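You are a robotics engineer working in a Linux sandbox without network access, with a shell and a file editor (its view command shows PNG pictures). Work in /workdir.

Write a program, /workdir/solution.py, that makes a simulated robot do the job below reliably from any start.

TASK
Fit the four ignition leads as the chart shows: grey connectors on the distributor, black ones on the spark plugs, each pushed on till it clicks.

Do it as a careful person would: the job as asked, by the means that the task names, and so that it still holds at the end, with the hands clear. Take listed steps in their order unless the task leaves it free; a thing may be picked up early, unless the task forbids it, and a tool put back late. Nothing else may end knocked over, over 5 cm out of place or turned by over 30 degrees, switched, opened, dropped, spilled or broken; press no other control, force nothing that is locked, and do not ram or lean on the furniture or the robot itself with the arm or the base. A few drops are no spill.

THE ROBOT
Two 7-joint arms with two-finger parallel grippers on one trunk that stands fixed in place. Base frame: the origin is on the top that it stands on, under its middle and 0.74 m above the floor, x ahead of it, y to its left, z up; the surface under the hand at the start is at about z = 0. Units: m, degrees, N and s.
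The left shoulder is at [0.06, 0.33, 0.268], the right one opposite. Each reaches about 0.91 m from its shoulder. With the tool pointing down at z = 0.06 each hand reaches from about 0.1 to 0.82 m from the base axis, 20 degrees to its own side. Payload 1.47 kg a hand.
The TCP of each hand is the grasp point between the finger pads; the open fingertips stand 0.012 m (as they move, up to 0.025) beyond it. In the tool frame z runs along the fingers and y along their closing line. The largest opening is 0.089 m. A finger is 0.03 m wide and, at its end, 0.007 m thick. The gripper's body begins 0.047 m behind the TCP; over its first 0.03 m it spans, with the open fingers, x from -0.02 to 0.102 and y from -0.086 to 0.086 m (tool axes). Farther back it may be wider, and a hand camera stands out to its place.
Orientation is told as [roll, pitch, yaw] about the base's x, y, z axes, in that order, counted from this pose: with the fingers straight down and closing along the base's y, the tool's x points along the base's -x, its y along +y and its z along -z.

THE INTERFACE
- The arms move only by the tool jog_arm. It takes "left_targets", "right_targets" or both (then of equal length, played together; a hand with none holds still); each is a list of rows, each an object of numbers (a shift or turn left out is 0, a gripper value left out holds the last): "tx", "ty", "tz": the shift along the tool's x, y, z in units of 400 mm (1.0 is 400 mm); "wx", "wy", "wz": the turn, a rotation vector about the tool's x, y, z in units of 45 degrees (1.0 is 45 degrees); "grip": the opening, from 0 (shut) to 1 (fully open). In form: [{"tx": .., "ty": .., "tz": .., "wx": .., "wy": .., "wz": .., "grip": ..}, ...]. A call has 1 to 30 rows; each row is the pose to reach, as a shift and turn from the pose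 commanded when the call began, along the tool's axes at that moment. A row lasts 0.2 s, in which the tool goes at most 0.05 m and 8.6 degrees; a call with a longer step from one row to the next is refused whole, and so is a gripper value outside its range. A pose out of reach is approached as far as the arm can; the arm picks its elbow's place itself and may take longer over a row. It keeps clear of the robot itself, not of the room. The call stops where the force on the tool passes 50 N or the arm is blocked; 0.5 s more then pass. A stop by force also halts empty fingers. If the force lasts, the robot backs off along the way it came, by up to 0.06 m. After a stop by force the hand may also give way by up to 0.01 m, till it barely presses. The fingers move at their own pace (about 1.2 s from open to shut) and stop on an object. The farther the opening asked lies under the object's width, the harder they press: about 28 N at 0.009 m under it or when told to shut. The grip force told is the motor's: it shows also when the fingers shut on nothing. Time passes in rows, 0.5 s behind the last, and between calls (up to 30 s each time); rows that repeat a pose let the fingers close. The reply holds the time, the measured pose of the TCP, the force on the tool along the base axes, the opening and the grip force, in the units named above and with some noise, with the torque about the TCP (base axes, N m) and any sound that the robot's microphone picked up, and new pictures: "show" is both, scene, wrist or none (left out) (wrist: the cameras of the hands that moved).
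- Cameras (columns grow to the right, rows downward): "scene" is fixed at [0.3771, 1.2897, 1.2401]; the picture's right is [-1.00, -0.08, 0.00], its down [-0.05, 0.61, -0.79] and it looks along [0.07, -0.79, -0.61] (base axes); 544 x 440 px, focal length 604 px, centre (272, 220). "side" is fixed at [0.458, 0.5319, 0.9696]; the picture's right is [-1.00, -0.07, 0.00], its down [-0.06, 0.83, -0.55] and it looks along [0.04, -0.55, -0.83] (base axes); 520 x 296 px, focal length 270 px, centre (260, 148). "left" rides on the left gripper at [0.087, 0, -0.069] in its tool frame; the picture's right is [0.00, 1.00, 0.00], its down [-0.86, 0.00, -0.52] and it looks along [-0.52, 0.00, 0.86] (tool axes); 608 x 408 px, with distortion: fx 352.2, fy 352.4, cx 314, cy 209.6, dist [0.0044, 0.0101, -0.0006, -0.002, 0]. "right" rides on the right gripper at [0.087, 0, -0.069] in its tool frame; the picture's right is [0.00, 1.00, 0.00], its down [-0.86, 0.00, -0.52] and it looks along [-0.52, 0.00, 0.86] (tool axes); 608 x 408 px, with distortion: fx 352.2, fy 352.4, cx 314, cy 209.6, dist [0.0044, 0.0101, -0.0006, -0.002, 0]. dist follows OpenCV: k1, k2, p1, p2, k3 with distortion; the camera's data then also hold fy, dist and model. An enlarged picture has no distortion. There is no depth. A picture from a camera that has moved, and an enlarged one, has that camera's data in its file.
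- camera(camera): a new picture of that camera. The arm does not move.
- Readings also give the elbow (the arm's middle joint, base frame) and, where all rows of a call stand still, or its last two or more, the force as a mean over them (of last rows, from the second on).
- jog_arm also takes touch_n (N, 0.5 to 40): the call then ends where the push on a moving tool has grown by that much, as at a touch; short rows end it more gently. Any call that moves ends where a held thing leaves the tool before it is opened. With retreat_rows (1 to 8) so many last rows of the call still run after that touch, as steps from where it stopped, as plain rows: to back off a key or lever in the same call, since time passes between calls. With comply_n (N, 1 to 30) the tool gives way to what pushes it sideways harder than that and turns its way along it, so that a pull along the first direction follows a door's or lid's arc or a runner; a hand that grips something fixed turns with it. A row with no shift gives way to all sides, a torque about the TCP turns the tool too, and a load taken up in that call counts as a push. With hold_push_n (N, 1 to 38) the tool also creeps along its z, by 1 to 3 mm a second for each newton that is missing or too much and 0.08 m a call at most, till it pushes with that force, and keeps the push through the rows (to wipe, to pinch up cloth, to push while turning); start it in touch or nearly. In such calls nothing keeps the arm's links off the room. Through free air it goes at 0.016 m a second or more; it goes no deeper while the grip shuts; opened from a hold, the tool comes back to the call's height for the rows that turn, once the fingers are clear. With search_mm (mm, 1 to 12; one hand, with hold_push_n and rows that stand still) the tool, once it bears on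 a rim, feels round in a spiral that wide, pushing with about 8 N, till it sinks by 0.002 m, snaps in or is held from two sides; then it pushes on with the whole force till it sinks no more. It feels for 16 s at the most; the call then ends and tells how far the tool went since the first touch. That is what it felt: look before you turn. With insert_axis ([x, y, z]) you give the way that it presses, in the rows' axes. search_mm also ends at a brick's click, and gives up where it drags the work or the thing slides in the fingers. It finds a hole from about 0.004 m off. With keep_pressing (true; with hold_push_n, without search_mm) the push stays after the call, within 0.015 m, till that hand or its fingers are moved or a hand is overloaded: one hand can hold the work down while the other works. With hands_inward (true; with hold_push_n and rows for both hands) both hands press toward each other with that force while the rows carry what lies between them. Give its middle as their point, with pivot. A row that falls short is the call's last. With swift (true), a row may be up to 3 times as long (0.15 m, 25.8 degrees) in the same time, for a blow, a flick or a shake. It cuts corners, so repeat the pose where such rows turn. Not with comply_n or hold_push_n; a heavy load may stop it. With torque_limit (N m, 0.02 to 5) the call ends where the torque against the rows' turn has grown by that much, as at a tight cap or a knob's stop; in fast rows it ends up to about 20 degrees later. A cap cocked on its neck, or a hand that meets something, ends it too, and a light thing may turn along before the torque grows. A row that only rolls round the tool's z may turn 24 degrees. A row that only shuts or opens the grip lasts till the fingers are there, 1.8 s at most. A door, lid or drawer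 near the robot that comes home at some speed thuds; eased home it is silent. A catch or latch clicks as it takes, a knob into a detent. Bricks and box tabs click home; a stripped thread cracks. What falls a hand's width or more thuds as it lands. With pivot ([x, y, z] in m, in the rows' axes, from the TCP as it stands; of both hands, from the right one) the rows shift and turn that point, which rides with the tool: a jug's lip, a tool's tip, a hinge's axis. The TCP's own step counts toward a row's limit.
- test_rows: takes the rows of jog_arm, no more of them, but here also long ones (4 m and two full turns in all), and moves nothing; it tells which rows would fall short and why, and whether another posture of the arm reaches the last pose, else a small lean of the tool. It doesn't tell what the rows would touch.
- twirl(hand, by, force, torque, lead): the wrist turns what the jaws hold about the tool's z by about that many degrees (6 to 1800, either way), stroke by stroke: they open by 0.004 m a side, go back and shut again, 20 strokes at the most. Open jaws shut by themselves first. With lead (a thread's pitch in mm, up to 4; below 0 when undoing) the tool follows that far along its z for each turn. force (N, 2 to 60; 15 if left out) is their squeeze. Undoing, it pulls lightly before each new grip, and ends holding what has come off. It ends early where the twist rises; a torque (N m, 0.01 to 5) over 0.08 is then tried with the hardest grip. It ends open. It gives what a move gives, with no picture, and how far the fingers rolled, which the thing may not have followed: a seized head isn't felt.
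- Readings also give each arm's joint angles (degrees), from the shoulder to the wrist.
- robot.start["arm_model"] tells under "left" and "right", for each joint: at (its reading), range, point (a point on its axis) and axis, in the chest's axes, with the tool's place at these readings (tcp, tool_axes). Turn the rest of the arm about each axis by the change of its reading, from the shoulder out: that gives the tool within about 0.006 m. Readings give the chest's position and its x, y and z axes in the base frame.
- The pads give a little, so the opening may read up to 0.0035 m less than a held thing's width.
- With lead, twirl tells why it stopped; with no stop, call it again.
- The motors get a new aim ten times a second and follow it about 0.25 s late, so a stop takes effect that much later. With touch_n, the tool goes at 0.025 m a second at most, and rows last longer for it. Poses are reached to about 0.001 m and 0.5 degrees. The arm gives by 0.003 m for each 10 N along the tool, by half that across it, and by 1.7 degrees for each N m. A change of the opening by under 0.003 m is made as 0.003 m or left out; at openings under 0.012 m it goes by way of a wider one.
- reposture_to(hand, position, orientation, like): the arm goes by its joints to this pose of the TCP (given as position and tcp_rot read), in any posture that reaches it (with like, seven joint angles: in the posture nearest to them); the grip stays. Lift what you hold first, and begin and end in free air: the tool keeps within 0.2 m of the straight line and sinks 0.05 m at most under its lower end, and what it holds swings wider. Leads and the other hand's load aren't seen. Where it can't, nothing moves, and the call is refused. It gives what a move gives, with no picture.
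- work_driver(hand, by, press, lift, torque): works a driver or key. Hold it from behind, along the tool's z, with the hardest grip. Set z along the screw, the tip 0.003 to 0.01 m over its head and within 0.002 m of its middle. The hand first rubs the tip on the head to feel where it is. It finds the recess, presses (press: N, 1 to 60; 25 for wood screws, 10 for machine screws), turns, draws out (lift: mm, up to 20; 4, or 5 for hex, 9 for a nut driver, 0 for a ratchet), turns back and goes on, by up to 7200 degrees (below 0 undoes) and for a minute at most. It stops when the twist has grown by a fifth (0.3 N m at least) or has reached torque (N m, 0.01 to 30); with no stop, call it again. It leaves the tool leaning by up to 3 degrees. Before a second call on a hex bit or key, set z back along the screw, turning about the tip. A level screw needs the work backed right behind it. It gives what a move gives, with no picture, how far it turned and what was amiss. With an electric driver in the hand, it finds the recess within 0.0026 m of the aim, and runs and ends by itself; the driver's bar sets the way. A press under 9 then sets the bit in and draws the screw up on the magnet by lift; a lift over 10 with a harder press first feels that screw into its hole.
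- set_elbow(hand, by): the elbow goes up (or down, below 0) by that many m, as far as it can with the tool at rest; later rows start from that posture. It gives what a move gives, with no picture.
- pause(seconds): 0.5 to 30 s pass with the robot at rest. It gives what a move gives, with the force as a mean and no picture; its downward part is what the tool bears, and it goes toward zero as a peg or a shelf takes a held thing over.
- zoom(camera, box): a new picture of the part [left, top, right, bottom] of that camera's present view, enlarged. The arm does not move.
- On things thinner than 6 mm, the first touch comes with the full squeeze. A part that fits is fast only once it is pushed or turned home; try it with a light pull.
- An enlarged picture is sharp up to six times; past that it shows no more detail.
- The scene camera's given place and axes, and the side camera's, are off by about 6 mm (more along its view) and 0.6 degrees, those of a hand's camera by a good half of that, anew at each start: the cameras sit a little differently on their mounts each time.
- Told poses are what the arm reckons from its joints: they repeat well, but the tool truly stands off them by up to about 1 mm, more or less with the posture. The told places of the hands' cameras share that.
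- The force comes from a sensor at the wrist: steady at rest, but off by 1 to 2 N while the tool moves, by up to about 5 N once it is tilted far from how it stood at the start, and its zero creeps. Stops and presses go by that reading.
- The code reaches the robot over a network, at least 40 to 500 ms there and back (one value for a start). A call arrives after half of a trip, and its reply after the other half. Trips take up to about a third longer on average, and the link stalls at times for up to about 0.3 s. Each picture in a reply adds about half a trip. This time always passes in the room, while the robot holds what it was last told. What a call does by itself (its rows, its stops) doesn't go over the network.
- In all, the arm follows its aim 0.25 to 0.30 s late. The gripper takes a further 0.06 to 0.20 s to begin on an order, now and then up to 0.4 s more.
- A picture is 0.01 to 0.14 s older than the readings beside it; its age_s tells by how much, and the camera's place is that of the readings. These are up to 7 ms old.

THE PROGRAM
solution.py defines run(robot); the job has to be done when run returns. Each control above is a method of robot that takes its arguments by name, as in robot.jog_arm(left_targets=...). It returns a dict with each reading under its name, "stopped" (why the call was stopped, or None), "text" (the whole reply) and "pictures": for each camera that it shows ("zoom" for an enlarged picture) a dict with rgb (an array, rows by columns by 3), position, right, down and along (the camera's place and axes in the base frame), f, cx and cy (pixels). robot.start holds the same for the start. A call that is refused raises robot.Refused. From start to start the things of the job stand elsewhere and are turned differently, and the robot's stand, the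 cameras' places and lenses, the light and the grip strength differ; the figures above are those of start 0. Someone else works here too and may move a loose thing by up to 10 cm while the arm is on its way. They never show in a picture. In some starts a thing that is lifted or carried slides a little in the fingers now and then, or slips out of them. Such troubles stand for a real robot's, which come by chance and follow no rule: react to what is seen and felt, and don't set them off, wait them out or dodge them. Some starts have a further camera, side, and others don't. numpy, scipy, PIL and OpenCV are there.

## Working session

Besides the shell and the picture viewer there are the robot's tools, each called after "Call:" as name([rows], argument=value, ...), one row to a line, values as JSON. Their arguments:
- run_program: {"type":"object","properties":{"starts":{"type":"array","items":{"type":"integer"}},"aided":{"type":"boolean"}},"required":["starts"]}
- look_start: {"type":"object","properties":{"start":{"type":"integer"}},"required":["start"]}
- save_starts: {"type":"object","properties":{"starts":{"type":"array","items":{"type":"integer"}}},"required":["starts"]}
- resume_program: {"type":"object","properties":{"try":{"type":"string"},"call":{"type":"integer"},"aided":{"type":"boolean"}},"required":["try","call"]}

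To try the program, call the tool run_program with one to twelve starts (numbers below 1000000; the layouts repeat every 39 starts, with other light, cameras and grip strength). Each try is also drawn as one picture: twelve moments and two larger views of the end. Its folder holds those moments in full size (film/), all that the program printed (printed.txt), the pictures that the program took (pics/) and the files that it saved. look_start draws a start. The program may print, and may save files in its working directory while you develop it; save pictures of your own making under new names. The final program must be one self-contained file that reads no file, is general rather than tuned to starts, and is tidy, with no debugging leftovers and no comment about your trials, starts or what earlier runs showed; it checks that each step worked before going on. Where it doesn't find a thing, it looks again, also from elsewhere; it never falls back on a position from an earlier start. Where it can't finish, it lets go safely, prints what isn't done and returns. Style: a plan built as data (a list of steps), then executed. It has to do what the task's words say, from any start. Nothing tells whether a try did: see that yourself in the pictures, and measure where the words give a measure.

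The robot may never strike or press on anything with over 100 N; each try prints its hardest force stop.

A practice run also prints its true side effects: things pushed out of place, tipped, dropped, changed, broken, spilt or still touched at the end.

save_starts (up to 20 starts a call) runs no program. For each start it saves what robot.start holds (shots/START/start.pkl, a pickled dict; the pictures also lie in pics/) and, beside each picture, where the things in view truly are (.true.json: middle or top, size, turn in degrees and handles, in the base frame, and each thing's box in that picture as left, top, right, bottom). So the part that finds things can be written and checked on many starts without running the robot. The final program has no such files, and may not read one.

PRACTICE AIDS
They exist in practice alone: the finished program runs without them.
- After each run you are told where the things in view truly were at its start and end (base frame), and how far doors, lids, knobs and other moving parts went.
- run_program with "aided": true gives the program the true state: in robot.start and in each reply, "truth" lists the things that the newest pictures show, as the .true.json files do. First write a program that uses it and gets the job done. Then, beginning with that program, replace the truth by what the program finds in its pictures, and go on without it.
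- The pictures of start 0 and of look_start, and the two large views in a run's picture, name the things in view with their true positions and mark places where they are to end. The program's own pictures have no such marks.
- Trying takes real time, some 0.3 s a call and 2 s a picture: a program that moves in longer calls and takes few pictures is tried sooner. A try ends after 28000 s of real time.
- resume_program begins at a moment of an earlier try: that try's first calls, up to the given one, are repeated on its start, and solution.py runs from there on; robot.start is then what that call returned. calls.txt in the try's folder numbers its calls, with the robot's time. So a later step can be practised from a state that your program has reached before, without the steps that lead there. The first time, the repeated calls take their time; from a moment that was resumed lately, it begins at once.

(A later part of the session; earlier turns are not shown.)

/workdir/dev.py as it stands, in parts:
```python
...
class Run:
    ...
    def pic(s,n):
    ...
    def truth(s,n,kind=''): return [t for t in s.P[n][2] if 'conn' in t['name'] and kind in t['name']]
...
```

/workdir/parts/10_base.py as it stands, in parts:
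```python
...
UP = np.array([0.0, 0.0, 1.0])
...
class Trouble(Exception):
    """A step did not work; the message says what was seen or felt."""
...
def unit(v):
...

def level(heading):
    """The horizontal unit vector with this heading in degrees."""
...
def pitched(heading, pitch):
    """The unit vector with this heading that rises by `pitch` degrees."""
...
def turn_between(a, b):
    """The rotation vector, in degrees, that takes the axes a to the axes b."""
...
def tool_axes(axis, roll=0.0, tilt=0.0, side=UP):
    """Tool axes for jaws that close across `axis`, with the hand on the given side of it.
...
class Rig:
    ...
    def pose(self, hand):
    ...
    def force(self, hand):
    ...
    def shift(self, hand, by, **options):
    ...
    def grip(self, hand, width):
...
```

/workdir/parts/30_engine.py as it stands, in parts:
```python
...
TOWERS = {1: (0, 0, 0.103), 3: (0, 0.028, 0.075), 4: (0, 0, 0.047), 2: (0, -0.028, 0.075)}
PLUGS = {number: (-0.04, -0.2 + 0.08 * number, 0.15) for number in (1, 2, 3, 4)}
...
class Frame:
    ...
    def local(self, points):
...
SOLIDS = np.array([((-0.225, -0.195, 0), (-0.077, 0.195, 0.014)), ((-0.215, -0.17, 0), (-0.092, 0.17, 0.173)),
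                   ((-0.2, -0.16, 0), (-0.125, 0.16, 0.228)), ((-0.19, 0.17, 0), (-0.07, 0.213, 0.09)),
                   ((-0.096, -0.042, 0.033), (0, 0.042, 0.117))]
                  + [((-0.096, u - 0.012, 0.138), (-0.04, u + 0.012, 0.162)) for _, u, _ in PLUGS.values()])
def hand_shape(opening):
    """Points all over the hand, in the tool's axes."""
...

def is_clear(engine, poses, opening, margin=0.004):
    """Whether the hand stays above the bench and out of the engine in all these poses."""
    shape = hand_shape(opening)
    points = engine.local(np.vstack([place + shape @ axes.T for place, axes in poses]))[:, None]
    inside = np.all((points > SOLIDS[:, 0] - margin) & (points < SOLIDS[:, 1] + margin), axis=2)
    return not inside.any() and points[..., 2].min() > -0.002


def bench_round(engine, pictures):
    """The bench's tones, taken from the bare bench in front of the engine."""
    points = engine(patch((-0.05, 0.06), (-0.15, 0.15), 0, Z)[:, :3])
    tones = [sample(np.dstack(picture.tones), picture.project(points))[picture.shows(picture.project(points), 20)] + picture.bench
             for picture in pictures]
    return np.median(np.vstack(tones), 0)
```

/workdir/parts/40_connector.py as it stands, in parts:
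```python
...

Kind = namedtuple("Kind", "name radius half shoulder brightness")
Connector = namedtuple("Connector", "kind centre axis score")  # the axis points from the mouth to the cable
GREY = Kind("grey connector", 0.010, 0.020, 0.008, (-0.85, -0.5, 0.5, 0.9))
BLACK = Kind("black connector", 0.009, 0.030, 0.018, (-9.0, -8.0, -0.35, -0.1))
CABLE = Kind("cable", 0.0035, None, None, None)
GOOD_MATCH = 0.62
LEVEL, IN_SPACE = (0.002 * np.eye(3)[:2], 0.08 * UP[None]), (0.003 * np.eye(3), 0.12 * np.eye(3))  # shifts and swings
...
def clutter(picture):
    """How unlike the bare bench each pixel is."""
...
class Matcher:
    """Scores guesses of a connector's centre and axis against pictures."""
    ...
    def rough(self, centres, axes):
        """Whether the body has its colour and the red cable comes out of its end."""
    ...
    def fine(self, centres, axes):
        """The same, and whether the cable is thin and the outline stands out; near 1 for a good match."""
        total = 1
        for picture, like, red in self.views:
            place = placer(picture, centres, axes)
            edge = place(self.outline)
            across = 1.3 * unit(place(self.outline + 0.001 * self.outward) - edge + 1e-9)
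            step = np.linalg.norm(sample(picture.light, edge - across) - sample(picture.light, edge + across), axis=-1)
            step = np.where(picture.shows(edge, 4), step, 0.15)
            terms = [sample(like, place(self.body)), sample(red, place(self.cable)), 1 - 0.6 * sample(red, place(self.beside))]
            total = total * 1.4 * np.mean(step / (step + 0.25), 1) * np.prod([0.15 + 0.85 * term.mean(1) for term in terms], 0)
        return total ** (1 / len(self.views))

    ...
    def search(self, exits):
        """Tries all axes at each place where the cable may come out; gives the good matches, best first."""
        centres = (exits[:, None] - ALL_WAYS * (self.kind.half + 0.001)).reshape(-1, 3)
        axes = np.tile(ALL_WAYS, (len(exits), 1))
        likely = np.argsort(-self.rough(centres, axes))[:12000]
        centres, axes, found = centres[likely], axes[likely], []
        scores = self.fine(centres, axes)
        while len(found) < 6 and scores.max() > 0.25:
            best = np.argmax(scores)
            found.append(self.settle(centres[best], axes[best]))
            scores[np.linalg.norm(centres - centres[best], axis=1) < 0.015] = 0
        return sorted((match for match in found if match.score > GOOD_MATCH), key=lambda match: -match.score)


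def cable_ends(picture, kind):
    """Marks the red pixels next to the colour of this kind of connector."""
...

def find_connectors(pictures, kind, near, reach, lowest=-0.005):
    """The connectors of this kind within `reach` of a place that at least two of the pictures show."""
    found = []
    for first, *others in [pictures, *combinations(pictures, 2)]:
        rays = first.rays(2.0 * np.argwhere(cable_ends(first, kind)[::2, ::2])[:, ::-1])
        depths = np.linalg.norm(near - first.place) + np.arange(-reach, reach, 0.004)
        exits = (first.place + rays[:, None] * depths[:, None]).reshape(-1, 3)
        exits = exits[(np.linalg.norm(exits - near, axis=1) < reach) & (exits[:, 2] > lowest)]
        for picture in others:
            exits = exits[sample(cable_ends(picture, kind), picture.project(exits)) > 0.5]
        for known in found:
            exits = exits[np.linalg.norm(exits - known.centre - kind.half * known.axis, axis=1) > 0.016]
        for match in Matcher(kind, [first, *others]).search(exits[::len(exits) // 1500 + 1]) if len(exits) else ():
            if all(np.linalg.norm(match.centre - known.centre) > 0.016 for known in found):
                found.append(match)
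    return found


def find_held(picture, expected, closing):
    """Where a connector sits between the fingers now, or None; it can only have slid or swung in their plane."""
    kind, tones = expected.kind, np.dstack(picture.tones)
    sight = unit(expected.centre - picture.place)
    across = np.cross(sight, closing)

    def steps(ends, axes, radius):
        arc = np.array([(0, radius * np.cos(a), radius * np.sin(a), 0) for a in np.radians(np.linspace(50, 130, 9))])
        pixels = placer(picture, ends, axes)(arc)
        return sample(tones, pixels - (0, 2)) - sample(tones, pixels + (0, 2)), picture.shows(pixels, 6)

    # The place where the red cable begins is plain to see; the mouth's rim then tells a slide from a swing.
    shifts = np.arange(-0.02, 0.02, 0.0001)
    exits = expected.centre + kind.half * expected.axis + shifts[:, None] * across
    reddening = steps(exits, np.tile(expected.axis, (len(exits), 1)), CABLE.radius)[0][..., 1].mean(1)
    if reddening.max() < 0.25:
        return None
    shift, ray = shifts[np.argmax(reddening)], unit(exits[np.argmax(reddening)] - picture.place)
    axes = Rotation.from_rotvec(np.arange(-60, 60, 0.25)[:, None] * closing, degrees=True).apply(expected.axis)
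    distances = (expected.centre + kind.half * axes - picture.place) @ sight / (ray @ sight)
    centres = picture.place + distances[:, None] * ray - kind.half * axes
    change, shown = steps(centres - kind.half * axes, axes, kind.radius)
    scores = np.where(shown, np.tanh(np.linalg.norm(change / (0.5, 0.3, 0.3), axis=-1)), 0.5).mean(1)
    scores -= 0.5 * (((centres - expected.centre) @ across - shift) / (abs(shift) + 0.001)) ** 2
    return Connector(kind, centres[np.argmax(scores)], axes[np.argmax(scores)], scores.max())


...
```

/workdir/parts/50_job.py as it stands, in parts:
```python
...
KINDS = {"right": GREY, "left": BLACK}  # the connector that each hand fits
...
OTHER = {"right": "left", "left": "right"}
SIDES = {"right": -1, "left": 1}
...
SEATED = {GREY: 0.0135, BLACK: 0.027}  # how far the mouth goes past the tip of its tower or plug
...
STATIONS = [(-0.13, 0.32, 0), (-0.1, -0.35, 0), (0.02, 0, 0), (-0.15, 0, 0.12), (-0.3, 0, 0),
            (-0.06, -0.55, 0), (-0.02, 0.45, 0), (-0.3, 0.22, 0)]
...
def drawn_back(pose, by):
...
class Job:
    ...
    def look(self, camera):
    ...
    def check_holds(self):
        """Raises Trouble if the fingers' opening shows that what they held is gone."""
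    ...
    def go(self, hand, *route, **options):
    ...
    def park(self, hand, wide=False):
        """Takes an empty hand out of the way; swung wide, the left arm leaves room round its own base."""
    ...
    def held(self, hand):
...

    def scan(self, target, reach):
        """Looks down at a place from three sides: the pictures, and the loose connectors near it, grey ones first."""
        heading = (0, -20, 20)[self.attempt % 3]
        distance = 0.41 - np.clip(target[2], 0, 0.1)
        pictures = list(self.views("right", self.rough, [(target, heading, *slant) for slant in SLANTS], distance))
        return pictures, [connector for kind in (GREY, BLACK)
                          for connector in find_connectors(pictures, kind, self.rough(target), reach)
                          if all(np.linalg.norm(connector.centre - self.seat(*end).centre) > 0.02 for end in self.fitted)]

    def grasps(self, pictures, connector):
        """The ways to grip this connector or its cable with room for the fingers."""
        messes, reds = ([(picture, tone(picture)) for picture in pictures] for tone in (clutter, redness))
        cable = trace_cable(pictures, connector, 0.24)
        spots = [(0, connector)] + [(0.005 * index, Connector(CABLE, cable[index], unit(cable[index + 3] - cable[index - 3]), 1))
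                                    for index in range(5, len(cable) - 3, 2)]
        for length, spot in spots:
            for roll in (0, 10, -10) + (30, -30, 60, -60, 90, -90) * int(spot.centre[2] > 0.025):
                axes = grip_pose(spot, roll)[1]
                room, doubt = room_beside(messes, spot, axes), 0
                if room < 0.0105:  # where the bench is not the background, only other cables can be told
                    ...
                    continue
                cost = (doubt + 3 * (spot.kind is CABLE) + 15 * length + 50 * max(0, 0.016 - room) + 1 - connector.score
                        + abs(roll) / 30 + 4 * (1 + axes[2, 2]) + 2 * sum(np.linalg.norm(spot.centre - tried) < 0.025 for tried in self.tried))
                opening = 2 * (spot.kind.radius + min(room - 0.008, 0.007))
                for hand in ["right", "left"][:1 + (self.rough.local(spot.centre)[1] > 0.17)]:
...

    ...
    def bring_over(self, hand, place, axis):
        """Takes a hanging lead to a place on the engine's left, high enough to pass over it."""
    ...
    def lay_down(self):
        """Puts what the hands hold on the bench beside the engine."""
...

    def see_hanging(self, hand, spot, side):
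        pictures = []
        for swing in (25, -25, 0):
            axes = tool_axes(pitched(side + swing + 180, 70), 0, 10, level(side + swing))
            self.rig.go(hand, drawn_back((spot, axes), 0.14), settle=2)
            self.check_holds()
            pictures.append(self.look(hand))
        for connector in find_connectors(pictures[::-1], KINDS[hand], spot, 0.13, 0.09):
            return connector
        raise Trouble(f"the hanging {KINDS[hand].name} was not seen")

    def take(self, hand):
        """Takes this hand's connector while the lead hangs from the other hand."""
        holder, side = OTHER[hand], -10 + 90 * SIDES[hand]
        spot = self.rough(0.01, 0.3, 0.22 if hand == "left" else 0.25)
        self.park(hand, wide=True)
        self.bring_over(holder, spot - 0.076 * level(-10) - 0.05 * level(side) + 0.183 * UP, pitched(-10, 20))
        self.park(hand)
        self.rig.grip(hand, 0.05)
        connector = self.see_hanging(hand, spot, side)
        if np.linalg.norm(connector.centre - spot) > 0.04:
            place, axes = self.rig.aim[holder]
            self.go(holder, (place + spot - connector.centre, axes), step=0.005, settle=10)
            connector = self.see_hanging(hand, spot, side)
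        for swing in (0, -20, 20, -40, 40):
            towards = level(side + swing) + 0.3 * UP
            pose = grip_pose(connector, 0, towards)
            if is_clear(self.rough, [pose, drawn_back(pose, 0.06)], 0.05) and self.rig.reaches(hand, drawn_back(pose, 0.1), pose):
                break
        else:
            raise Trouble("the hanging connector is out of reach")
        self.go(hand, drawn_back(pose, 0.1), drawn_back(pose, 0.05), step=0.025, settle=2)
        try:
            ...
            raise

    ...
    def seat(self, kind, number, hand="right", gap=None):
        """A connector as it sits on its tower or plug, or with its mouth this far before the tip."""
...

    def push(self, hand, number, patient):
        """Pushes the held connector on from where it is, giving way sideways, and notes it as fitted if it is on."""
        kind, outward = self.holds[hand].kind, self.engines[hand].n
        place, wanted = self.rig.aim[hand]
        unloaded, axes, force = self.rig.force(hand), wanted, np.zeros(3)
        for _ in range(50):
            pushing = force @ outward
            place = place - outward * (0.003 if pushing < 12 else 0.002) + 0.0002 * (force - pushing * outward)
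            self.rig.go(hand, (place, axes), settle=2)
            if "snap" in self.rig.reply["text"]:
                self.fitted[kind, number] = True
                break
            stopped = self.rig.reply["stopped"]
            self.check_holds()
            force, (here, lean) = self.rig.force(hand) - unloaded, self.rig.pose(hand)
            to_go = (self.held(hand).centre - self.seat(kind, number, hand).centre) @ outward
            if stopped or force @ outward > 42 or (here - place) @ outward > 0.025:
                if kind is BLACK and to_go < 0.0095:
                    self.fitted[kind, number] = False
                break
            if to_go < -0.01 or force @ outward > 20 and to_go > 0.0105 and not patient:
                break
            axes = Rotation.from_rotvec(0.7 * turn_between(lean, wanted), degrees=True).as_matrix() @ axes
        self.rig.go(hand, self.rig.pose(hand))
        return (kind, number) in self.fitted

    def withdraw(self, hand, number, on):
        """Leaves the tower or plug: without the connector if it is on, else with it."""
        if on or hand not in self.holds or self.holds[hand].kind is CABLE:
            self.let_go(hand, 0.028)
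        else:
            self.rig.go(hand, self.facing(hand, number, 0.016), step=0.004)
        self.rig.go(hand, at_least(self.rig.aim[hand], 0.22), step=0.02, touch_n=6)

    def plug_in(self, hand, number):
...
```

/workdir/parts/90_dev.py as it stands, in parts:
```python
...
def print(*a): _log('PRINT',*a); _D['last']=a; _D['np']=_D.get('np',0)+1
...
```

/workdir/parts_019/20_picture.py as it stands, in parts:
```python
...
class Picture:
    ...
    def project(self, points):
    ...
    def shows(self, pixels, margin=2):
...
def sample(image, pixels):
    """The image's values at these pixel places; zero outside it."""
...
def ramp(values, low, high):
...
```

View /workdir/v/a.png

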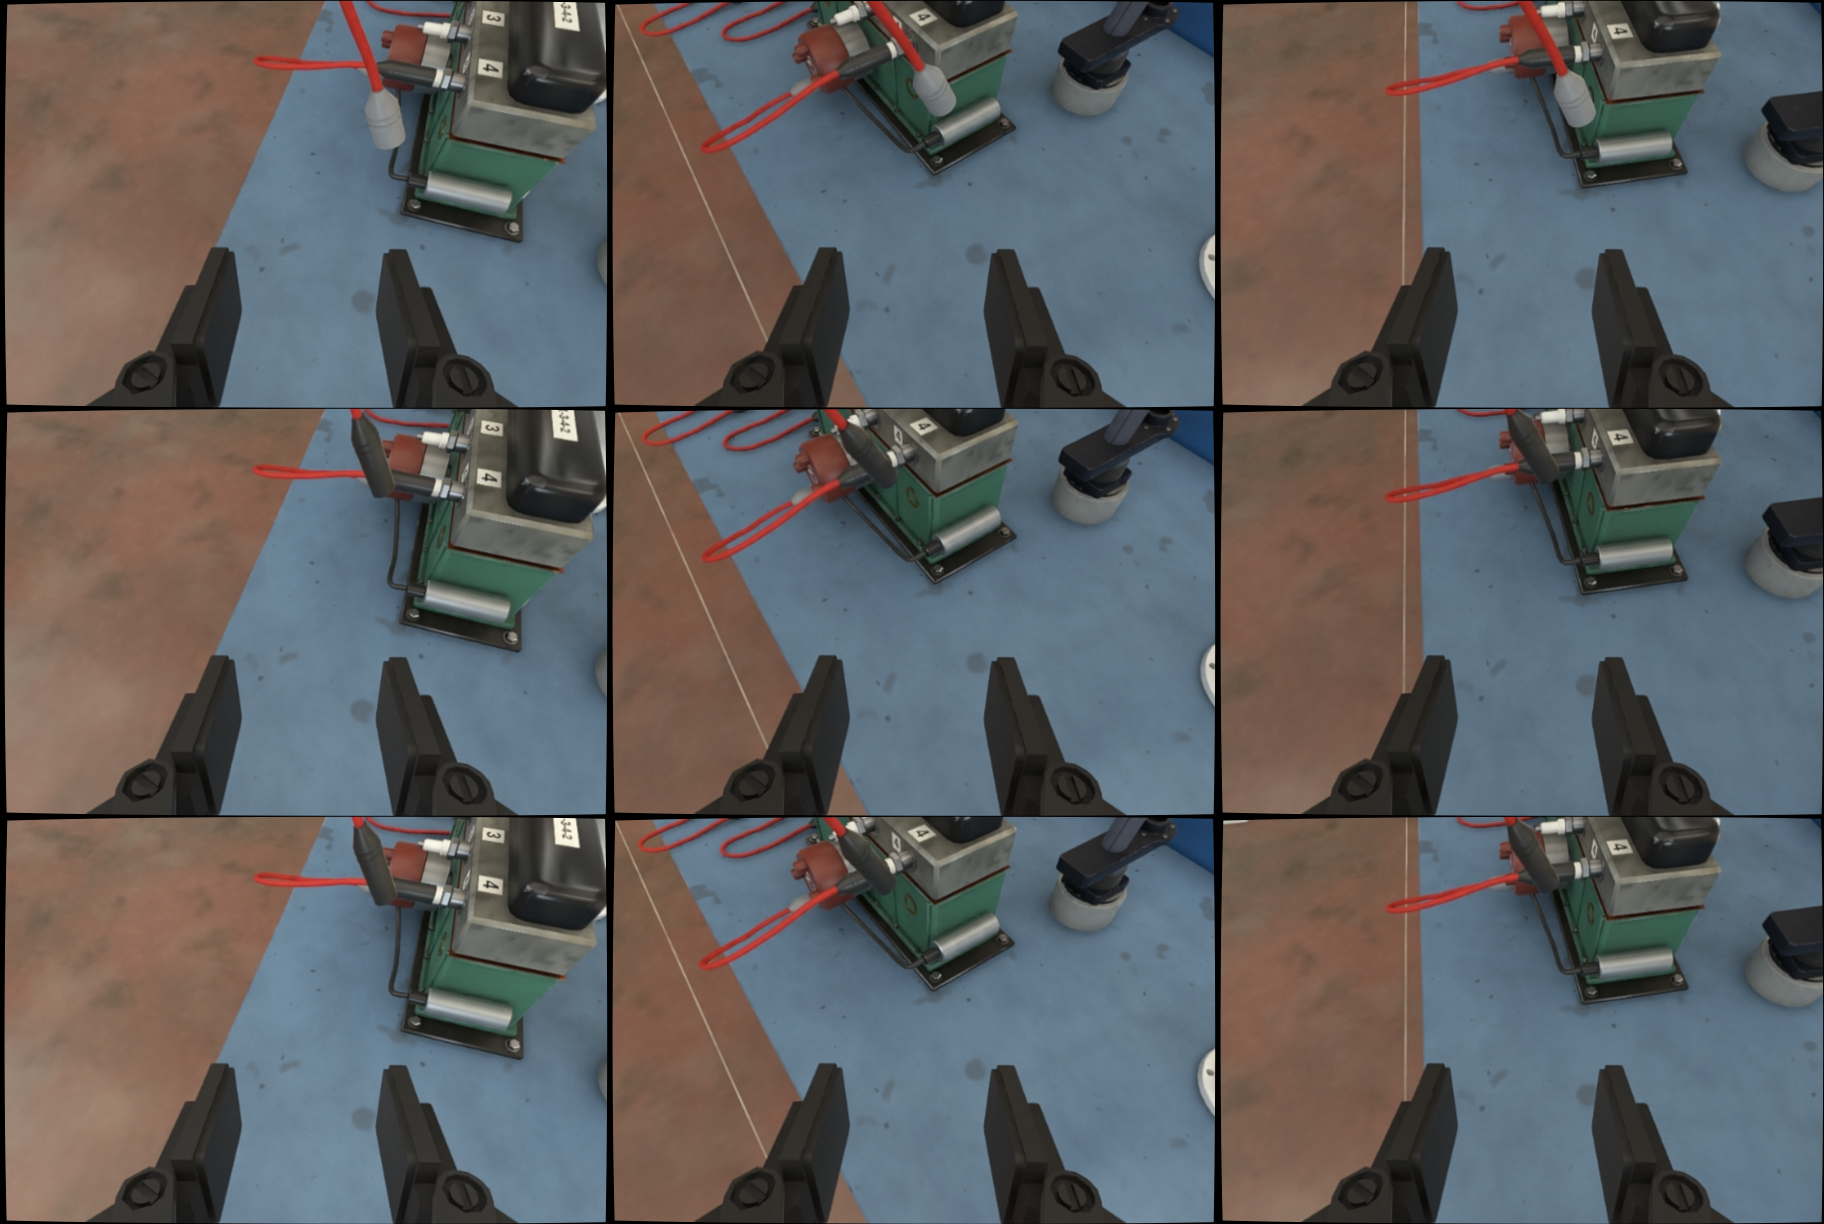

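```bash
cd /workdir && cp -r parts parts_023 && python - <<'EOF'
s=open('parts/40_connector.py').read()
s=s.replace('''Kind = namedtuple("Kind", "name radius half shoulder brightness")''','''# `brightness` bounds that of a pixel against the bench; `shade` that of the whole body against its red cable.
Kind = namedtuple("Kind", "name radius half shoulder brightness shade")''')
s=s.replace('''0.008, (-0.85, -0.5, 0.5, 0.9))''','''0.008, (-0.85, -0.5, 0.55, 0.9), (-0.75, -0.5))''')
s=s.replace('''0.018, (-9.0, -8.0, -0.35, -0.1))''','''0.018, (-9.0, -8.0, -0.15, 0.1), (-0.4, -0.7))''')
s=s.replace('''Kind("cable", 0.0035, None, None, None)''','''Kind("cable", 0.0035, None, None, None, None)''')
s=s.replace('''            terms = [sample(like, place(self.body)), sample(red, place(self.cable)), 1 - 0.6 * sample(red, place(self.beside))]
            total = total * 1.4 * np.mean(step / (step + 0.25), 1) * np.prod([0.15 + 0.85 * term.mean(1) for term in terms], 0)
''','''            body, cable = place(self.body), place(self.cable)
            shade = sample(picture.light, body).mean((1, 2)) - np.median(sample(picture.light, cable)[..., 0], 1)
            terms = np.array([sample(like, body).mean(1), sample(red, cable).mean(1), ramp(shade, *self.kind.shade),
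                              1 - 0.6 * sample(red, place(self.beside)).mean(1)])
            total = total * 1.4 * np.mean(step / (step + 0.25), 1) * np.prod(0.15 + 0.85 * terms, 0)
''')
s=s.replace('''"""The same, and whether the cable is thin and the outline stands out; near 1 for a good match."""''','''"""The same, and whether the shade is right, the cable thin and the outline clear; near 1 for a good match."""''')
s=s.replace('''gives the good matches, best first."""''','''gives the good matches."""''')
s=s.replace('''        return sorted((match for match in found if match.score > GOOD_MATCH), key=lambda match: -match.score)''','''        return [match for match in found if match.score > GOOD_MATCH]''')
a=s.index('def find_connectors'); b=s.index('def find_held')
s=s[:a]+'''def likely_exits(pictures, kind, near, reach):
    """The places within `reach` of another where all the pictures show the cable leaving this kind of connector."""
    first, *others = pictures
    rays = first.rays(2.0 * np.argwhere(cable_ends(first, kind)[::2, ::2])[:, ::-1])
    depths = np.linalg.norm(near - first.place) + np.arange(-reach, reach, 0.004)
    exits = (first.place + rays[:, None] * depths[:, None]).reshape(-1, 3)
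    exits = exits[(np.linalg.norm(exits - near, axis=1) < reach) & (exits[:, 2] > -0.005)]
    for picture in others:
        exits = exits[sample(cable_ends(picture, kind), picture.project(exits)) > 0.5]
    return exits


def in_line(picture, place, connector):
    """Whether the picture shows this place in front of the connector or behind it."""
    spine = connector.centre + np.linspace(-1, 1, 9)[:, None] * connector.kind.half * connector.axis
    return np.linalg.norm(np.cross(spine - place, unit(place - picture.place)), axis=1).min() < 0.01


def find_connectors(pictures, near, reach, known=()):
    """The connectors within `reach` of a place, other than the known ones, that two of the pictures or more show."""
    found = []
    for views in [pictures, *combinations(pictures, 2)]:
        matches = []
        for kind in (GREY, BLACK):
            exits = likely_exits(views, kind, near, reach)
            for other in [*found, *known]:
                exits = exits[np.linalg.norm(exits - other.centre - other.kind.half * other.axis, axis=1) > 0.016]
            if len(exits):
                matches += Matcher(kind, views).search(exits[::len(exits) // 1500 + 1])
        for match in sorted(matches, key=lambda match: -match.score):
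            rivals = found + [other for other in known if match.score < 0.85]
            own_views = sum(not any(in_line(picture, match.centre, other) for other in rivals) for picture in views)
            bare = any(picture.shows(pixel, 8) and sample(clutter(picture), pixel) < 0.3
                       for picture in pictures for pixel in [picture.project(match.centre)])
            if own_views >= 2 and not bare and all(np.linalg.norm(match.centre - other.centre) > 0.014 for other in known):
                found.append(match)
    return found


'''+s[b:]
open('parts/40_connector.py','w').write(s)
EOF
cat > t24.py <<'EOF'
from dev import *
import re
for run in sys.argv[1:]:
    R=Run(run); E=R.E['right']; fit=[]; seen=0; S=[]; T0=time.time(); cnt=0
    for l in open(R.d+'/log.txt'):
        m=re.match(r'\[(\d+) \d+s\] (scan \[([^\]]*)\]|hanging|see_hanging TROUBLE)',l)
        if not m: continue
        n=int(m[1]); K=[k for k in sorted(R.P) if k<=n][-3:]; P=[R.pic(k) for k in K]
        snap=R.D['snaps'][K[-1]-1]
        known=[Connector(k,E(np.array({GREY:TOWERS,BLACK:PLUGS}[k][num])+(k.half-SEATED[k])*N),E.n,1) for kn,num in snap['fitted'] for k in [GREY if 'grey' in kn else BLACK]]
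        if m[3]:
            t=np.array(m[3].split(),float); reach=.3 if any(np.allclose(t,s) for s in STATIONS) else .11; near=E(t)
        else: near=E(.01,.3,.23); reach=.14; P=P[::-1]
        F=find_connectors(P,near,reach,known); cnt+=1
        T=[t for t in R.truth(K[1]) if np.linalg.norm(t['centre']-near)<reach-.03 and sum(p.shows(p.project(np.array(t['centre'])),25) for p in P)>=2 and all(np.linalg.norm(t['centre']-k.centre)>.02 for k in known)]
        msg=[]
        for f in F:
            e=min([np.linalg.norm(t['centre']-f.centre) for k in K for t in R.truth(k,f.kind.name[:4])]+[9])
            if e>.007: msg.append(f'FALSE {f.kind.name[:5]} {f.score:.2f} {E.local(f.centre)} {e*1000:.0f}')
            else: S.append((f.kind is GREY,f.score))
        for t in T:
            if all(np.linalg.norm(t['centre']-f.centre)>.007 or f.kind.name[:4] not in t['name'] for f in F): msg.append(f"MISS {t['name'][:10]} {E.local(np.array(t['centre']))}")
        if msg: print(run,n,m[2],' | '.join(msg))
    S=np.array(S); print(run,'scans',cnt,'grey',np.percentile(S[S[:,0]>0,1],[0,10,50]),'black',np.percentile(S[S[:,0]==0,1],[0,10,50]),len(S),f'{(time.time()-T0)/cnt:.1f}s each')
EOF
(python t24.py 023_start71 > v/o1.txt 2>&1 &  python t24.py 023_start39 023_start65 > v/o2.txt 2>&1; wait); cat v/o1.txt v/o2.txt
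```

```text
023_start71 318 hanging MISS long black [-0.008  0.203  0.232]
023_start71 333 hanging MISS long black [-0.008  0.202  0.232]
023_start71 348 hanging FALSE black 0.68 [-0.006  0.178  0.235] 25 | MISS long black [-0.008  0.202  0.232]
023_start71 scans 27 grey [0.799 0.81  0.837] black [0.695 0.908 0.943] 46 7.5s each
023_start39 161 see_hanging TROUBLE FALSE black 0.62 [-0.037  0.242  0.27 ] 186
023_start39 220 scan [-0.13  0.32  0.  ] FALSE grey  0.63 [-0.102  0.189  0.081] 165
023_start39 247 scan [-0.13  0.32  0.  ] FALSE black 0.65 [-0.08   0.173  0.053] 171 | FALSE black 0.63 [-0.102  0.196  0.027] 138
023_start39 274 scan [-0.13  0.32  0.  ] FALSE black 0.63 [-0.084  0.192  0.025] 151 | FALSE grey  0.63 [-0.093  0.195  0.09 ] 160 | FALSE black 0.62 [-0.081  0.153  0.117] 208
023_start39 296 scan [-0.09  0.19  0.09] FALSE black 0.63 [-0.086  0.185  0.047] 157 | FALSE black 0.73 [-0.157  0.304  0.047] 33 | FALSE black 0.71 [-0.079  0.158  0.069] 188
023_start39 303 scan [-0.1   0.17 -0.03] FALSE black 0.66 [-0.079  0.19   0.041] 156
023_start39 scans 22 grey [0.732 0.761 0.937] black [0.92  0.94  0.971] 56 8.6s each
023_start65 315 scan [-0.23 -0.33  0.01] FALSE black 0.62 [-0.165 -0.269  0.009] 11
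023_start65 scans 18 grey [0.67  0.755 0.882] black [0.803 0.837 1.017] 32 6.8s each
```

```bash
cd /workdir && diff <(cat parts_023/40_connector.py) parts/40_connector.py | head -120; ls -d parts_*; grep -n "find_connectors" parts/*.py
```

```text
5c5,6
< Kind = namedtuple("Kind", "name radius half shoulder brightness")
---
> # `brightness` bounds that of a pixel against the bench; `shade` that of the whole body against its red cable.
> Kind = namedtuple("Kind", "name radius half shoulder brightness shade")
7,9c8,10
< GREY = Kind("grey connector", 0.010, 0.020, 0.008, (-0.85, -0.5, 0.5, 0.9))
< BLACK = Kind("black connector", 0.009, 0.030, 0.018, (-9.0, -8.0, -0.35, -0.1))
< CABLE = Kind("cable", 0.0035, None, None, None)
---
> GREY = Kind("grey connector", 0.010, 0.020, 0.008, (-0.85, -0.5, 0.55, 0.9), (-0.75, -0.5))
> BLACK = Kind("black connector", 0.009, 0.030, 0.018, (-9.0, -8.0, -0.15, 0.1), (-0.4, -0.7))
> CABLE = Kind("cable", 0.0035, None, None, None, None)
79c80
<         """The same, and whether the cable is thin and the outline stands out; near 1 for a good match."""
---
>         """The same, and whether the shade is right, the cable thin and the outline clear; near 1 for a good match."""
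87,88c88,92
<             terms = [sample(like, place(self.body)), sample(red, place(self.cable)), 1 - 0.6 * sample(red, place(self.beside))]
<             total = total * 1.4 * np.mean(step / (step + 0.25), 1) * np.prod([0.15 + 0.85 * term.mean(1) for term in terms], 0)
---
>             body, cable = place(self.body), place(self.cable)
>             shade = sample(picture.light, body).mean((1, 2)) - np.median(sample(picture.light, cable)[..., 0], 1)
>             terms = np.array([sample(like, body).mean(1), sample(red, cable).mean(1), ramp(shade, *self.kind.shade),
>                               1 - 0.6 * sample(red, place(self.beside)).mean(1)])
>             total = total * 1.4 * np.mean(step / (step + 0.25), 1) * np.prod(0.15 + 0.85 * terms, 0)
110c114
<         """Tries all axes at each place where the cable may come out; gives the good matches, best first."""
---
>         """Tries all axes at each place where the cable may come out; gives the good matches."""
120c124
<         return sorted((match for match in found if match.score > GOOD_MATCH), key=lambda match: -match.score)
---
>         return [match for match in found if match.score > GOOD_MATCH]
129,130c133,152
< def find_connectors(pictures, kind, near, reach, lowest=-0.005):
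<     """The connectors of this kind within `reach` of a place that at least two of the pictures show."""
---
> def likely_exits(pictures, kind, near, reach):
>     """The places within `reach` of another where all the pictures show the cable leaving this kind of connector."""
>     first, *others = pictures
>     rays = first.rays(2.0 * np.argwhere(cable_ends(first, kind)[::2, ::2])[:, ::-1])
>     depths = np.linalg.norm(near - first.place) + np.arange(-reach, reach, 0.004)
>     exits = (first.place + rays[:, None] * depths[:, None]).reshape(-1, 3)
>     exits = exits[(np.linalg.norm(exits - near, axis=1) < reach) & (exits[:, 2] > -0.005)]
>     for picture in others:
>         exits = exits[sample(cable_ends(picture, kind), picture.project(exits)) > 0.5]
>     return exits
> 
> 
> def in_line(picture, place, connector):
>     """Whether the picture shows this place in front of the connector or behind it."""
>     spine = connector.centre + np.linspace(-1, 1, 9)[:, None] * connector.kind.half * connector.axis
>     return np.linalg.norm(np.cross(spine - place, unit(place - picture.place)), axis=1).min() < 0.01
> 
> 
> def find_connectors(pictures, near, reach, known=()):
>     """The connectors within `reach` of a place, other than the known ones, that two of the pictures or more show."""
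132,142c154,167
<     for first, *others in [pictures, *combinations(pictures, 2)]:
<         rays = first.rays(2.0 * np.argwhere(cable_ends(first, kind)[::2, ::2])[:, ::-1])
<         depths = np.linalg.norm(near - first.place) + np.arange(-reach, reach, 0.004)
<         exits = (first.place + rays[:, None] * depths[:, None]).reshape(-1, 3)
<         exits = exits[(np.linalg.norm(exits - near, axis=1) < reach) & (exits[:, 2] > lowest)]
<         for picture in others:
<             exits = exits[sample(cable_ends(picture, kind), picture.project(exits)) > 0.5]
<         for known in found:
<             exits = exits[np.linalg.norm(exits - known.centre - kind.half * known.axis, axis=1) > 0.016]
<         for match in Matcher(kind, [first, *others]).search(exits[::len(exits) // 1500 + 1]) if len(exits) else ():
<             if all(np.linalg.norm(match.centre - known.centre) > 0.016 for known in found):
---
>     for views in [pictures, *combinations(pictures, 2)]:
>         matches = []
>         for kind in (GREY, BLACK):
>             exits = likely_exits(views, kind, near, reach)
>             for other in [*found, *known]:
>                 exits = exits[np.linalg.norm(exits - other.centre - other.kind.half * other.axis, axis=1) > 0.016]
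>             if len(exits):
>                 matches += Matcher(kind, views).search(exits[::len(exits) // 1500 + 1])
>         for match in sorted(matches, key=lambda match: -match.score):
>             rivals = found + [other for other in known if match.score < 0.85]
>             own_views = sum(not any(in_line(picture, match.centre, other) for other in rivals) for picture in views)
>             bare = any(picture.shows(pixel, 8) and sample(clutter(picture), pixel) < 0.3
>                        for picture in pictures for pixel in [picture.project(match.centre)])
>             if own_views >= 2 and not bare and all(np.linalg.norm(match.centre - other.centre) > 0.014 for other in known):
parts_018
parts_019
parts_023
parts/40_connector.py:151:def find_connectors(pictures, near, reach, known=()):
parts/50_job.py:194:                          for connector in find_connectors(pictures, kind, self.rough(target), reach)
parts/50_job.py:329:        for connector in find_connectors(pictures[::-1], KINDS[hand], spot, 0.13, 0.09):
```

```bash
cd /workdir && python - <<'EOF'
s=open('parts/40_connector.py').read()
s=s.replace('GOOD_MATCH = 0.62','GOOD_MATCH = 0.65')
open('parts/40_connector.py','w').write(s)

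s=open('parts/30_engine.py').read()
a=s.index('def is_clear'); b=s.index('def bench_round')
s=s[:a]+'''def in_engine(engine, points, margin):
    local = engine.local(points)[..., None, :]
    return np.all((local > SOLIDS[:, 0] - margin) & (local < SOLIDS[:, 1] + margin), axis=-1).any()


def is_clear(engine, poses, opening):
    """Whether the hand stays above the bench and out of the engine in all these poses."""
    points = np.vstack([place + hand_shape(opening) @ axes.T for place, axes in poses])
    return not in_engine(engine, points, 0.004) and engine.local(points)[:, 2].min() > -0.002


'''+s[b:]
open('parts/30_engine.py','w').write(s)

s=open('parts/50_job.py').read()
def rep(a,b):
    global s
    assert s.count(a)==1,(s.count(a),a)
    s=s.replace(a,b)
rep('''    def scan(self, target, reach):
        """Looks down at a place from three sides: the pictures, and the loose connectors near it, grey ones first."""
''','''    def loose(self, pictures, near, reach):
        """The connectors near a place that are neither fitted nor held, grey ones first."""
        known = [self.seat(*end) for end in self.fitted] + [self.held(hand) for hand in self.holds if self.holds[hand].kind.half]
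        found = [connector for connector in find_connectors(pictures, near, reach, known)
                 if not in_engine(self.rough, connector.centre, -0.004)]
        return sorted(found, key=lambda connector: -connector.score - 0.3 * (connector.kind is GREY))

    def scan(self, target, reach):
        """Looks down at a place from three sides: the pictures, and the loose connectors near it."""
''')
rep('''        return pictures, [connector for kind in (GREY, BLACK)
                          for connector in find_connectors(pictures, kind, self.rough(target), reach)
                          if all(np.linalg.norm(connector.centre - self.seat(*end).centre) > 0.02 for end in self.fitted)]
''','''        return pictures, self.loose(pictures, self.rough(target), reach)
''')
rep('''                cost = (doubt + 3 * (spot.kind is CABLE) + 15 * length + 50 * max(0, 0.016 - room) + 1 - connector.score
                        + abs(roll) / 30 + 4 * (1 + axes[2, 2]) + 2 * sum(np.linalg.norm(spot.centre - tried) < 0.025 for tried in self.tried))
''','''                doubt += 50 * max(0, 0.016 - room) + 50 * max(0, 0.73 - connector.score)
                doubt += 2 * sum(np.linalg.norm(spot.centre - tried) < 0.025 for tried in self.tried)
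                cost = doubt + 3 * (spot.kind is CABLE) + 15 * length + abs(roll) / 30 + 4 * (1 + axes[2, 2])
''')
a=s.index('    def see_hanging'); b=s.index('        for swing in (0, -20, 20, -40, 40):')
s=s[:a]+'''    def see_hanging(self, hand, spot, side):
        """Finds this hand's connector round a spot in the air; lays the lead down unless just that one hangs there."""
        for rise, distance in ((0.03, 0.14), (0.1, 0.17), (-0.04, 0.17)):
            pictures = []
            for swing in (25, -25, 0):
                axes = tool_axes(pitched(side + swing + 180, 70), 0, 10, level(side + swing))
                self.rig.go(hand, drawn_back((spot + rise * UP, axes), distance), settle=2)
                self.check_holds()
                pictures.append(self.look(hand))
            hanging = [connector for connector in self.loose(pictures[::-1], spot, 0.15)
                       if connector.centre[2] > 0.09 and connector.score > 0.7 and connector.kind is KINDS[hand]]
            if hanging:
                break
        if len(hanging) != 1:
            self.lay_down()
            raise Trouble(f"{len(hanging)} {KINDS[hand].name}s were seen hanging")
        return hanging[0]

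    def take(self, hand):
        """Takes this hand's connector while the lead hangs from the other hand."""
        holder, side = OTHER[hand], -10 + 90 * SIDES[hand]
        spot = self.rough(0.01, 0.3, 0.22 if hand == "left" else 0.25)
        self.park(hand, wide=True)
        self.bring_over(holder, spot - 0.076 * level(-10) - 0.05 * level(side) + 0.183 * UP, pitched(-10, 20))
        self.park(hand)
        self.rig.grip(hand, 0.05)
        connector = self.see_hanging(hand, spot, side)
        if np.linalg.norm(connector.centre - spot) > 0.04:
            before = self.rig.aim[holder][0]
            self.rig.shift(holder, spot - connector.centre, step=0.005, settle=10)
            connector = self.see_hanging(hand, connector.centre + self.rig.aim[holder][0] - before, side)
'''+s[b:]
a=s.index('    def push(self'); b=s.index('    def withdraw')
s=s[:a]+'''    def push(self, hand, number, patient):
        """Pushes the held connector on from where it is, and notes it as fitted if it is on.

        The hand gives way sideways, and wiggles the connector where it catches on its way to the catch.
        """
        kind, engine = self.holds[hand].kind, self.engines[hand]
        place, wanted = self.rig.aim[hand]
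        unloaded, axes, drift, to_go = self.rig.force(hand), wanted, np.zeros(3), 1
        pushing, sideways, caught = 0, np.zeros(3), False
        for _ in range(50):
            drift = (drift + 0.00015 * sideways) * (pushing > 2)
            place = place - engine.n * (0.003 if pushing < 12 else 0.002) + 0.0003 * sideways + drift
            wiggle = [(place + 0.002 * way, axes) for way in (engine.u, UP, -engine.u, -UP) for _ in range(2 * caught)]
            self.rig.go(hand, *wiggle, (place, axes), settle=2)
            if "snap" in self.rig.reply["text"]:
                self.fitted[kind, number] = True
                break
            stopped = self.rig.reply["stopped"]
            self.check_holds()
            force, (here, lean) = self.rig.force(hand) - unloaded, self.rig.pose(hand)
            pushing, sideways = force @ engine.n, force - force @ engine.n * engine.n
            before, to_go = to_go, (self.held(hand).centre - self.seat(kind, number, hand).centre) @ engine.n
            caught = bool(pushing > 4 and to_go > max(0.0085, before - 0.001))
            if stopped or pushing > 42 or (here - place) @ engine.n > 0.025:
                if kind is BLACK and to_go < 0.0095:
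                    self.fitted[kind, number] = False
                break
            if to_go < -0.01 or pushing > 20 and to_go > 0.0105 and not patient:
                break
            axes = Rotation.from_rotvec(0.7 * turn_between(lean, wanted), degrees=True).as_matrix() @ axes
        self.rig.go(hand, self.rig.pose(hand))
        return (kind, number) in self.fitted

'''+s[b:]
open('parts/50_job.py','w').write(s)
EOF
./build.sh; python - <<'EOF'
import numpy as np
f=np.array([1.,2,3]);n=np.array([0,1.,0]);print(f - f @ n * n)
EOF
```

```text
[1. 0. 3.]
```

Call:
run_program(starts=[39,71,88,104], aided=true)

```text
start 39: the program ran to its end; ended at 1185 s after 669 calls; force stops 0; side effects: none; picture: runs/026_start39/film.png
truly, at the start (base frame, m): red ignition lead middle [0.746, -0.395, 0.005]; short grey connector middle [0.686, -0.481, 0.01], turned 130.0 degrees; long black connector middle [0.643, -0.444, 0.009], turned 130.0 degrees; red ignition lead middle [0.685, -0.133, 0.005]; short grey connector middle [0.613, -0.209, 0.01], turned 121.0 degrees; long black connector middle [0.576, -0.166, 0.009], turned 121.0 degrees; red ignition lead middle [0.2, 0.055, 0.005]; short grey connector middle [0.195, -0.049, 0.01], turned 159.0 degrees; long black connector middle [0.128, -0.038, 0.009], turned 156.0 degrees; red ignition lead middle [0.198, 0.1, 0.008]; short grey connector middle [0.109, 0.054, 0.011], turned 104.0 degrees; long black connector middle [0.09, 0.071, 0.009], turned 117.0 degrees
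truly, at the end (base frame, m): red ignition lead middle [0.609, -0.055, 0.132]; short grey connector middle [0.51, -0.056, 0.103], turned 133.0 degrees; long black connector middle [0.564, -0.171, 0.151], turned 135.0 degrees; red ignition lead middle [0.603, -0.046, 0.118]; short grey connector middle [0.531, -0.075, 0.075], turned 134.0 degrees; long black connector middle [0.508, -0.114, 0.149], turned 136.0 degrees; red ignition lead middle [0.514, 0.048, 0.097]; short grey connector middle [0.51, -0.055, 0.048], turned 135.0 degrees; long black connector middle [0.395, -0.002, 0.15], turned 135.0 degrees; red ignition lead middle [0.535, 0.032, 0.118]; short grey connector middle [0.49, -0.036, 0.076], turned 134.0 degrees; long black connector middle [0.451, -0.058, 0.15], turned 135.0 degrees; wiring chart middle [0.543, -0.597, 0.133], turned 141.0 degrees
('All four leads are fitted.',) 3

start 71: the program ran to its end; ended at 1457 s after 722 calls; force stops 0; side effects: none; picture: runs/026_start71/film.png
truly, at the start (base frame, m): red ignition lead middle [0.461, -0.553, 0.005]; short grey connector middle [0.366, -0.595, 0.01], turned 98.0 degrees; long black connector middle [0.348, -0.541, 0.009], turned 98.0 degrees; red ignition lead middle [0.346, -0.45, 0.005]; short grey connector middle [0.247, -0.484, 0.01], turned 93.0 degrees; long black connector middle [0.234, -0.428, 0.009], turned 93.0 degrees; red ignition lead middle [0.296, 0.038, 0.005]; long black connector middle [0.201, 0.098, 0.009], turned 73.0 degrees; red ignition lead middle [0.216, 0.178, 0.005]; short grey connector middle [0.111, 0.178, 0.01], turned 74.0 degrees; long black connector middle [0.117, 0.235, 0.009], turned 75.0 degrees; wiring chart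 middle [-0.037, -0.629, 0.133], turned 93.0 degrees
truly, at the end (base frame, m): red ignition lead middle [0.448, -0.128, 0.096]; short grey connector middle [0.372, -0.2, 0.048], turned 90.0 degrees; long black connector middle [0.328, -0.08, 0.15], turned 90.0 degrees; red ignition lead middle [0.452, -0.154, 0.119]; short grey connector middle [0.372, -0.172, 0.076], turned 90.0 degrees; long black connector middle [0.328, -0.16, 0.15], turned 90.0 degrees; red ignition lead middle [0.443, -0.271, 0.131]; short grey connector middle [0.372, -0.2, 0.103], turned 87.0 degrees; long black connector middle [0.329, -0.32, 0.15], turned 91.0 degrees; red ignition lead middle [0.445, -0.258, 0.117]; short grey connector middle [0.372, -0.228, 0.075], turned 88.0 degrees; long black connector middle [0.328, -0.239, 0.149], turned 91.0 degrees
('All four leads are fitted.',) 0

start 88: the program ran to its end; ended at 1407 s after 730 calls; force stops 0; side effects: ign lead plug is still touched; picture: runs/026_start88/film.png
truly, at the start (base frame, m): red ignition lead middle [0.728, -0.266, 0.005]; short grey connector middle [0.744, -0.369, 0.01], turned 173.0 degrees; long black connector middle [0.686, -0.373, 0.009], turned 173.0 degrees; red ignition lead middle [0.665, -0.166, 0.007]; short grey connector middle [0.609, -0.245, 0.012], turned -24.0 degrees; long black connector middle [0.583, -0.235, 0.011], turned -59.0 degrees; red ignition lead middle [0.299, 0.15, 0.006]; short grey connector middle [0.232, 0.069, 0.01], turned 125.0 degrees; long black connector middle [0.19, 0.113, 0.01], turned 123.0 degrees; red ignition lead middle [0.207, 0.111, 0.005]; short grey connector middle [0.116, 0.06, 0.01], turned 104.0 degrees; long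 black connector middle [0.093, 0.112, 0.009], turned 104.0 degrees
truly, at the end (base frame, m): red ignition lead middle [0.564, -0.001, 0.115]; short grey connector middle [0.495, -0.04, 0.075], turned 134.0 degrees; long black connector middle [0.472, -0.079, 0.15], turned 136.0 degrees; red ignition lead middle [0.612, 0.01, 0.1]; short grey connector middle [0.661, 0.063, -0.041], turned -177.0 degrees; long black connector middle [0.532, -0.127, 0.153], turned 140.0 degrees; red ignition lead middle [0.499, 0.068, 0.117]; short grey connector middle [0.455, 0.0, 0.075], turned 134.0 degrees; long black connector middle [0.416, -0.023, 0.15], turned 136.0 degrees; red ignition lead middle [0.478, 0.085, 0.094]; short grey connector middle [0.475, -0.02, 0.048], turned 136.0 degrees; long black connector middle [0.359, 0.034, 0.15], turned 134.0 degrees
('Not done:', 'black connector on plug 1; check the grey connectors; check the black conne 12

start 104: the program ran to its end; ended at 1516 s after 765 calls; force stops 0; side effects: none; picture: runs/026_start104/film.png
truly, at the start (base frame, m): red ignition lead middle [0.674, -0.414, 0.009]; short grey connector middle [0.611, -0.493, 0.01], turned 132.0 degrees; long black connector middle [0.566, -0.458, 0.009], turned 131.0 degrees; red ignition lead middle [0.694, -0.305, 0.005]; short grey connector middle [0.675, -0.407, 0.01], turned 154.0 degrees; long black connector middle [0.62, -0.391, 0.009], turned 154.0 degrees; red ignition lead middle [0.222, 0.035, 0.022]; short grey connector middle [0.171, -0.048, 0.015], turned -7.0 degrees; long black connector middle [0.146, -0.043, 0.01], turned -52.0 degrees; red ignition lead middle [0.272, 0.113, 0.025]; short grey connector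 middle [0.181, 0.079, 0.016], turned 17.0 degrees; long black connector middle [0.163, 0.095, 0.009], turned -164.0 degrees
truly, at the end (base frame, m): red ignition lead middle [0.642, -0.082, 0.115]; short grey connector middle [0.566, -0.111, 0.075], turned 133.0 degrees; long black connector middle [0.543, -0.149, 0.149], turned 136.0 degrees; red ignition lead middle [0.648, -0.09, 0.129]; short grey connector middle [0.546, -0.091, 0.103], turned 132.0 degrees; long black connector middle [0.6, -0.206, 0.151], turned 135.0 degrees; red ignition lead middle [0.552, 0.011, 0.099]; short grey connector middle [0.546, -0.091, 0.048], turned 132.0 degrees; long black connector middle [0.43, -0.037, 0.151], turned 135.0 degrees; red ignition lead middle [0.574, -0.006, 0.12]; short grey connector middle [0.526, -0.071, 0.076], turned 133.0 degrees; long black connector middle [0.486, -0.093, 0.15], turned 136.0 degrees; wiring chart middle [0.453, -0.597, 0.133], turned 131.0 degrees
('All four leads are fitted.',) 1
```

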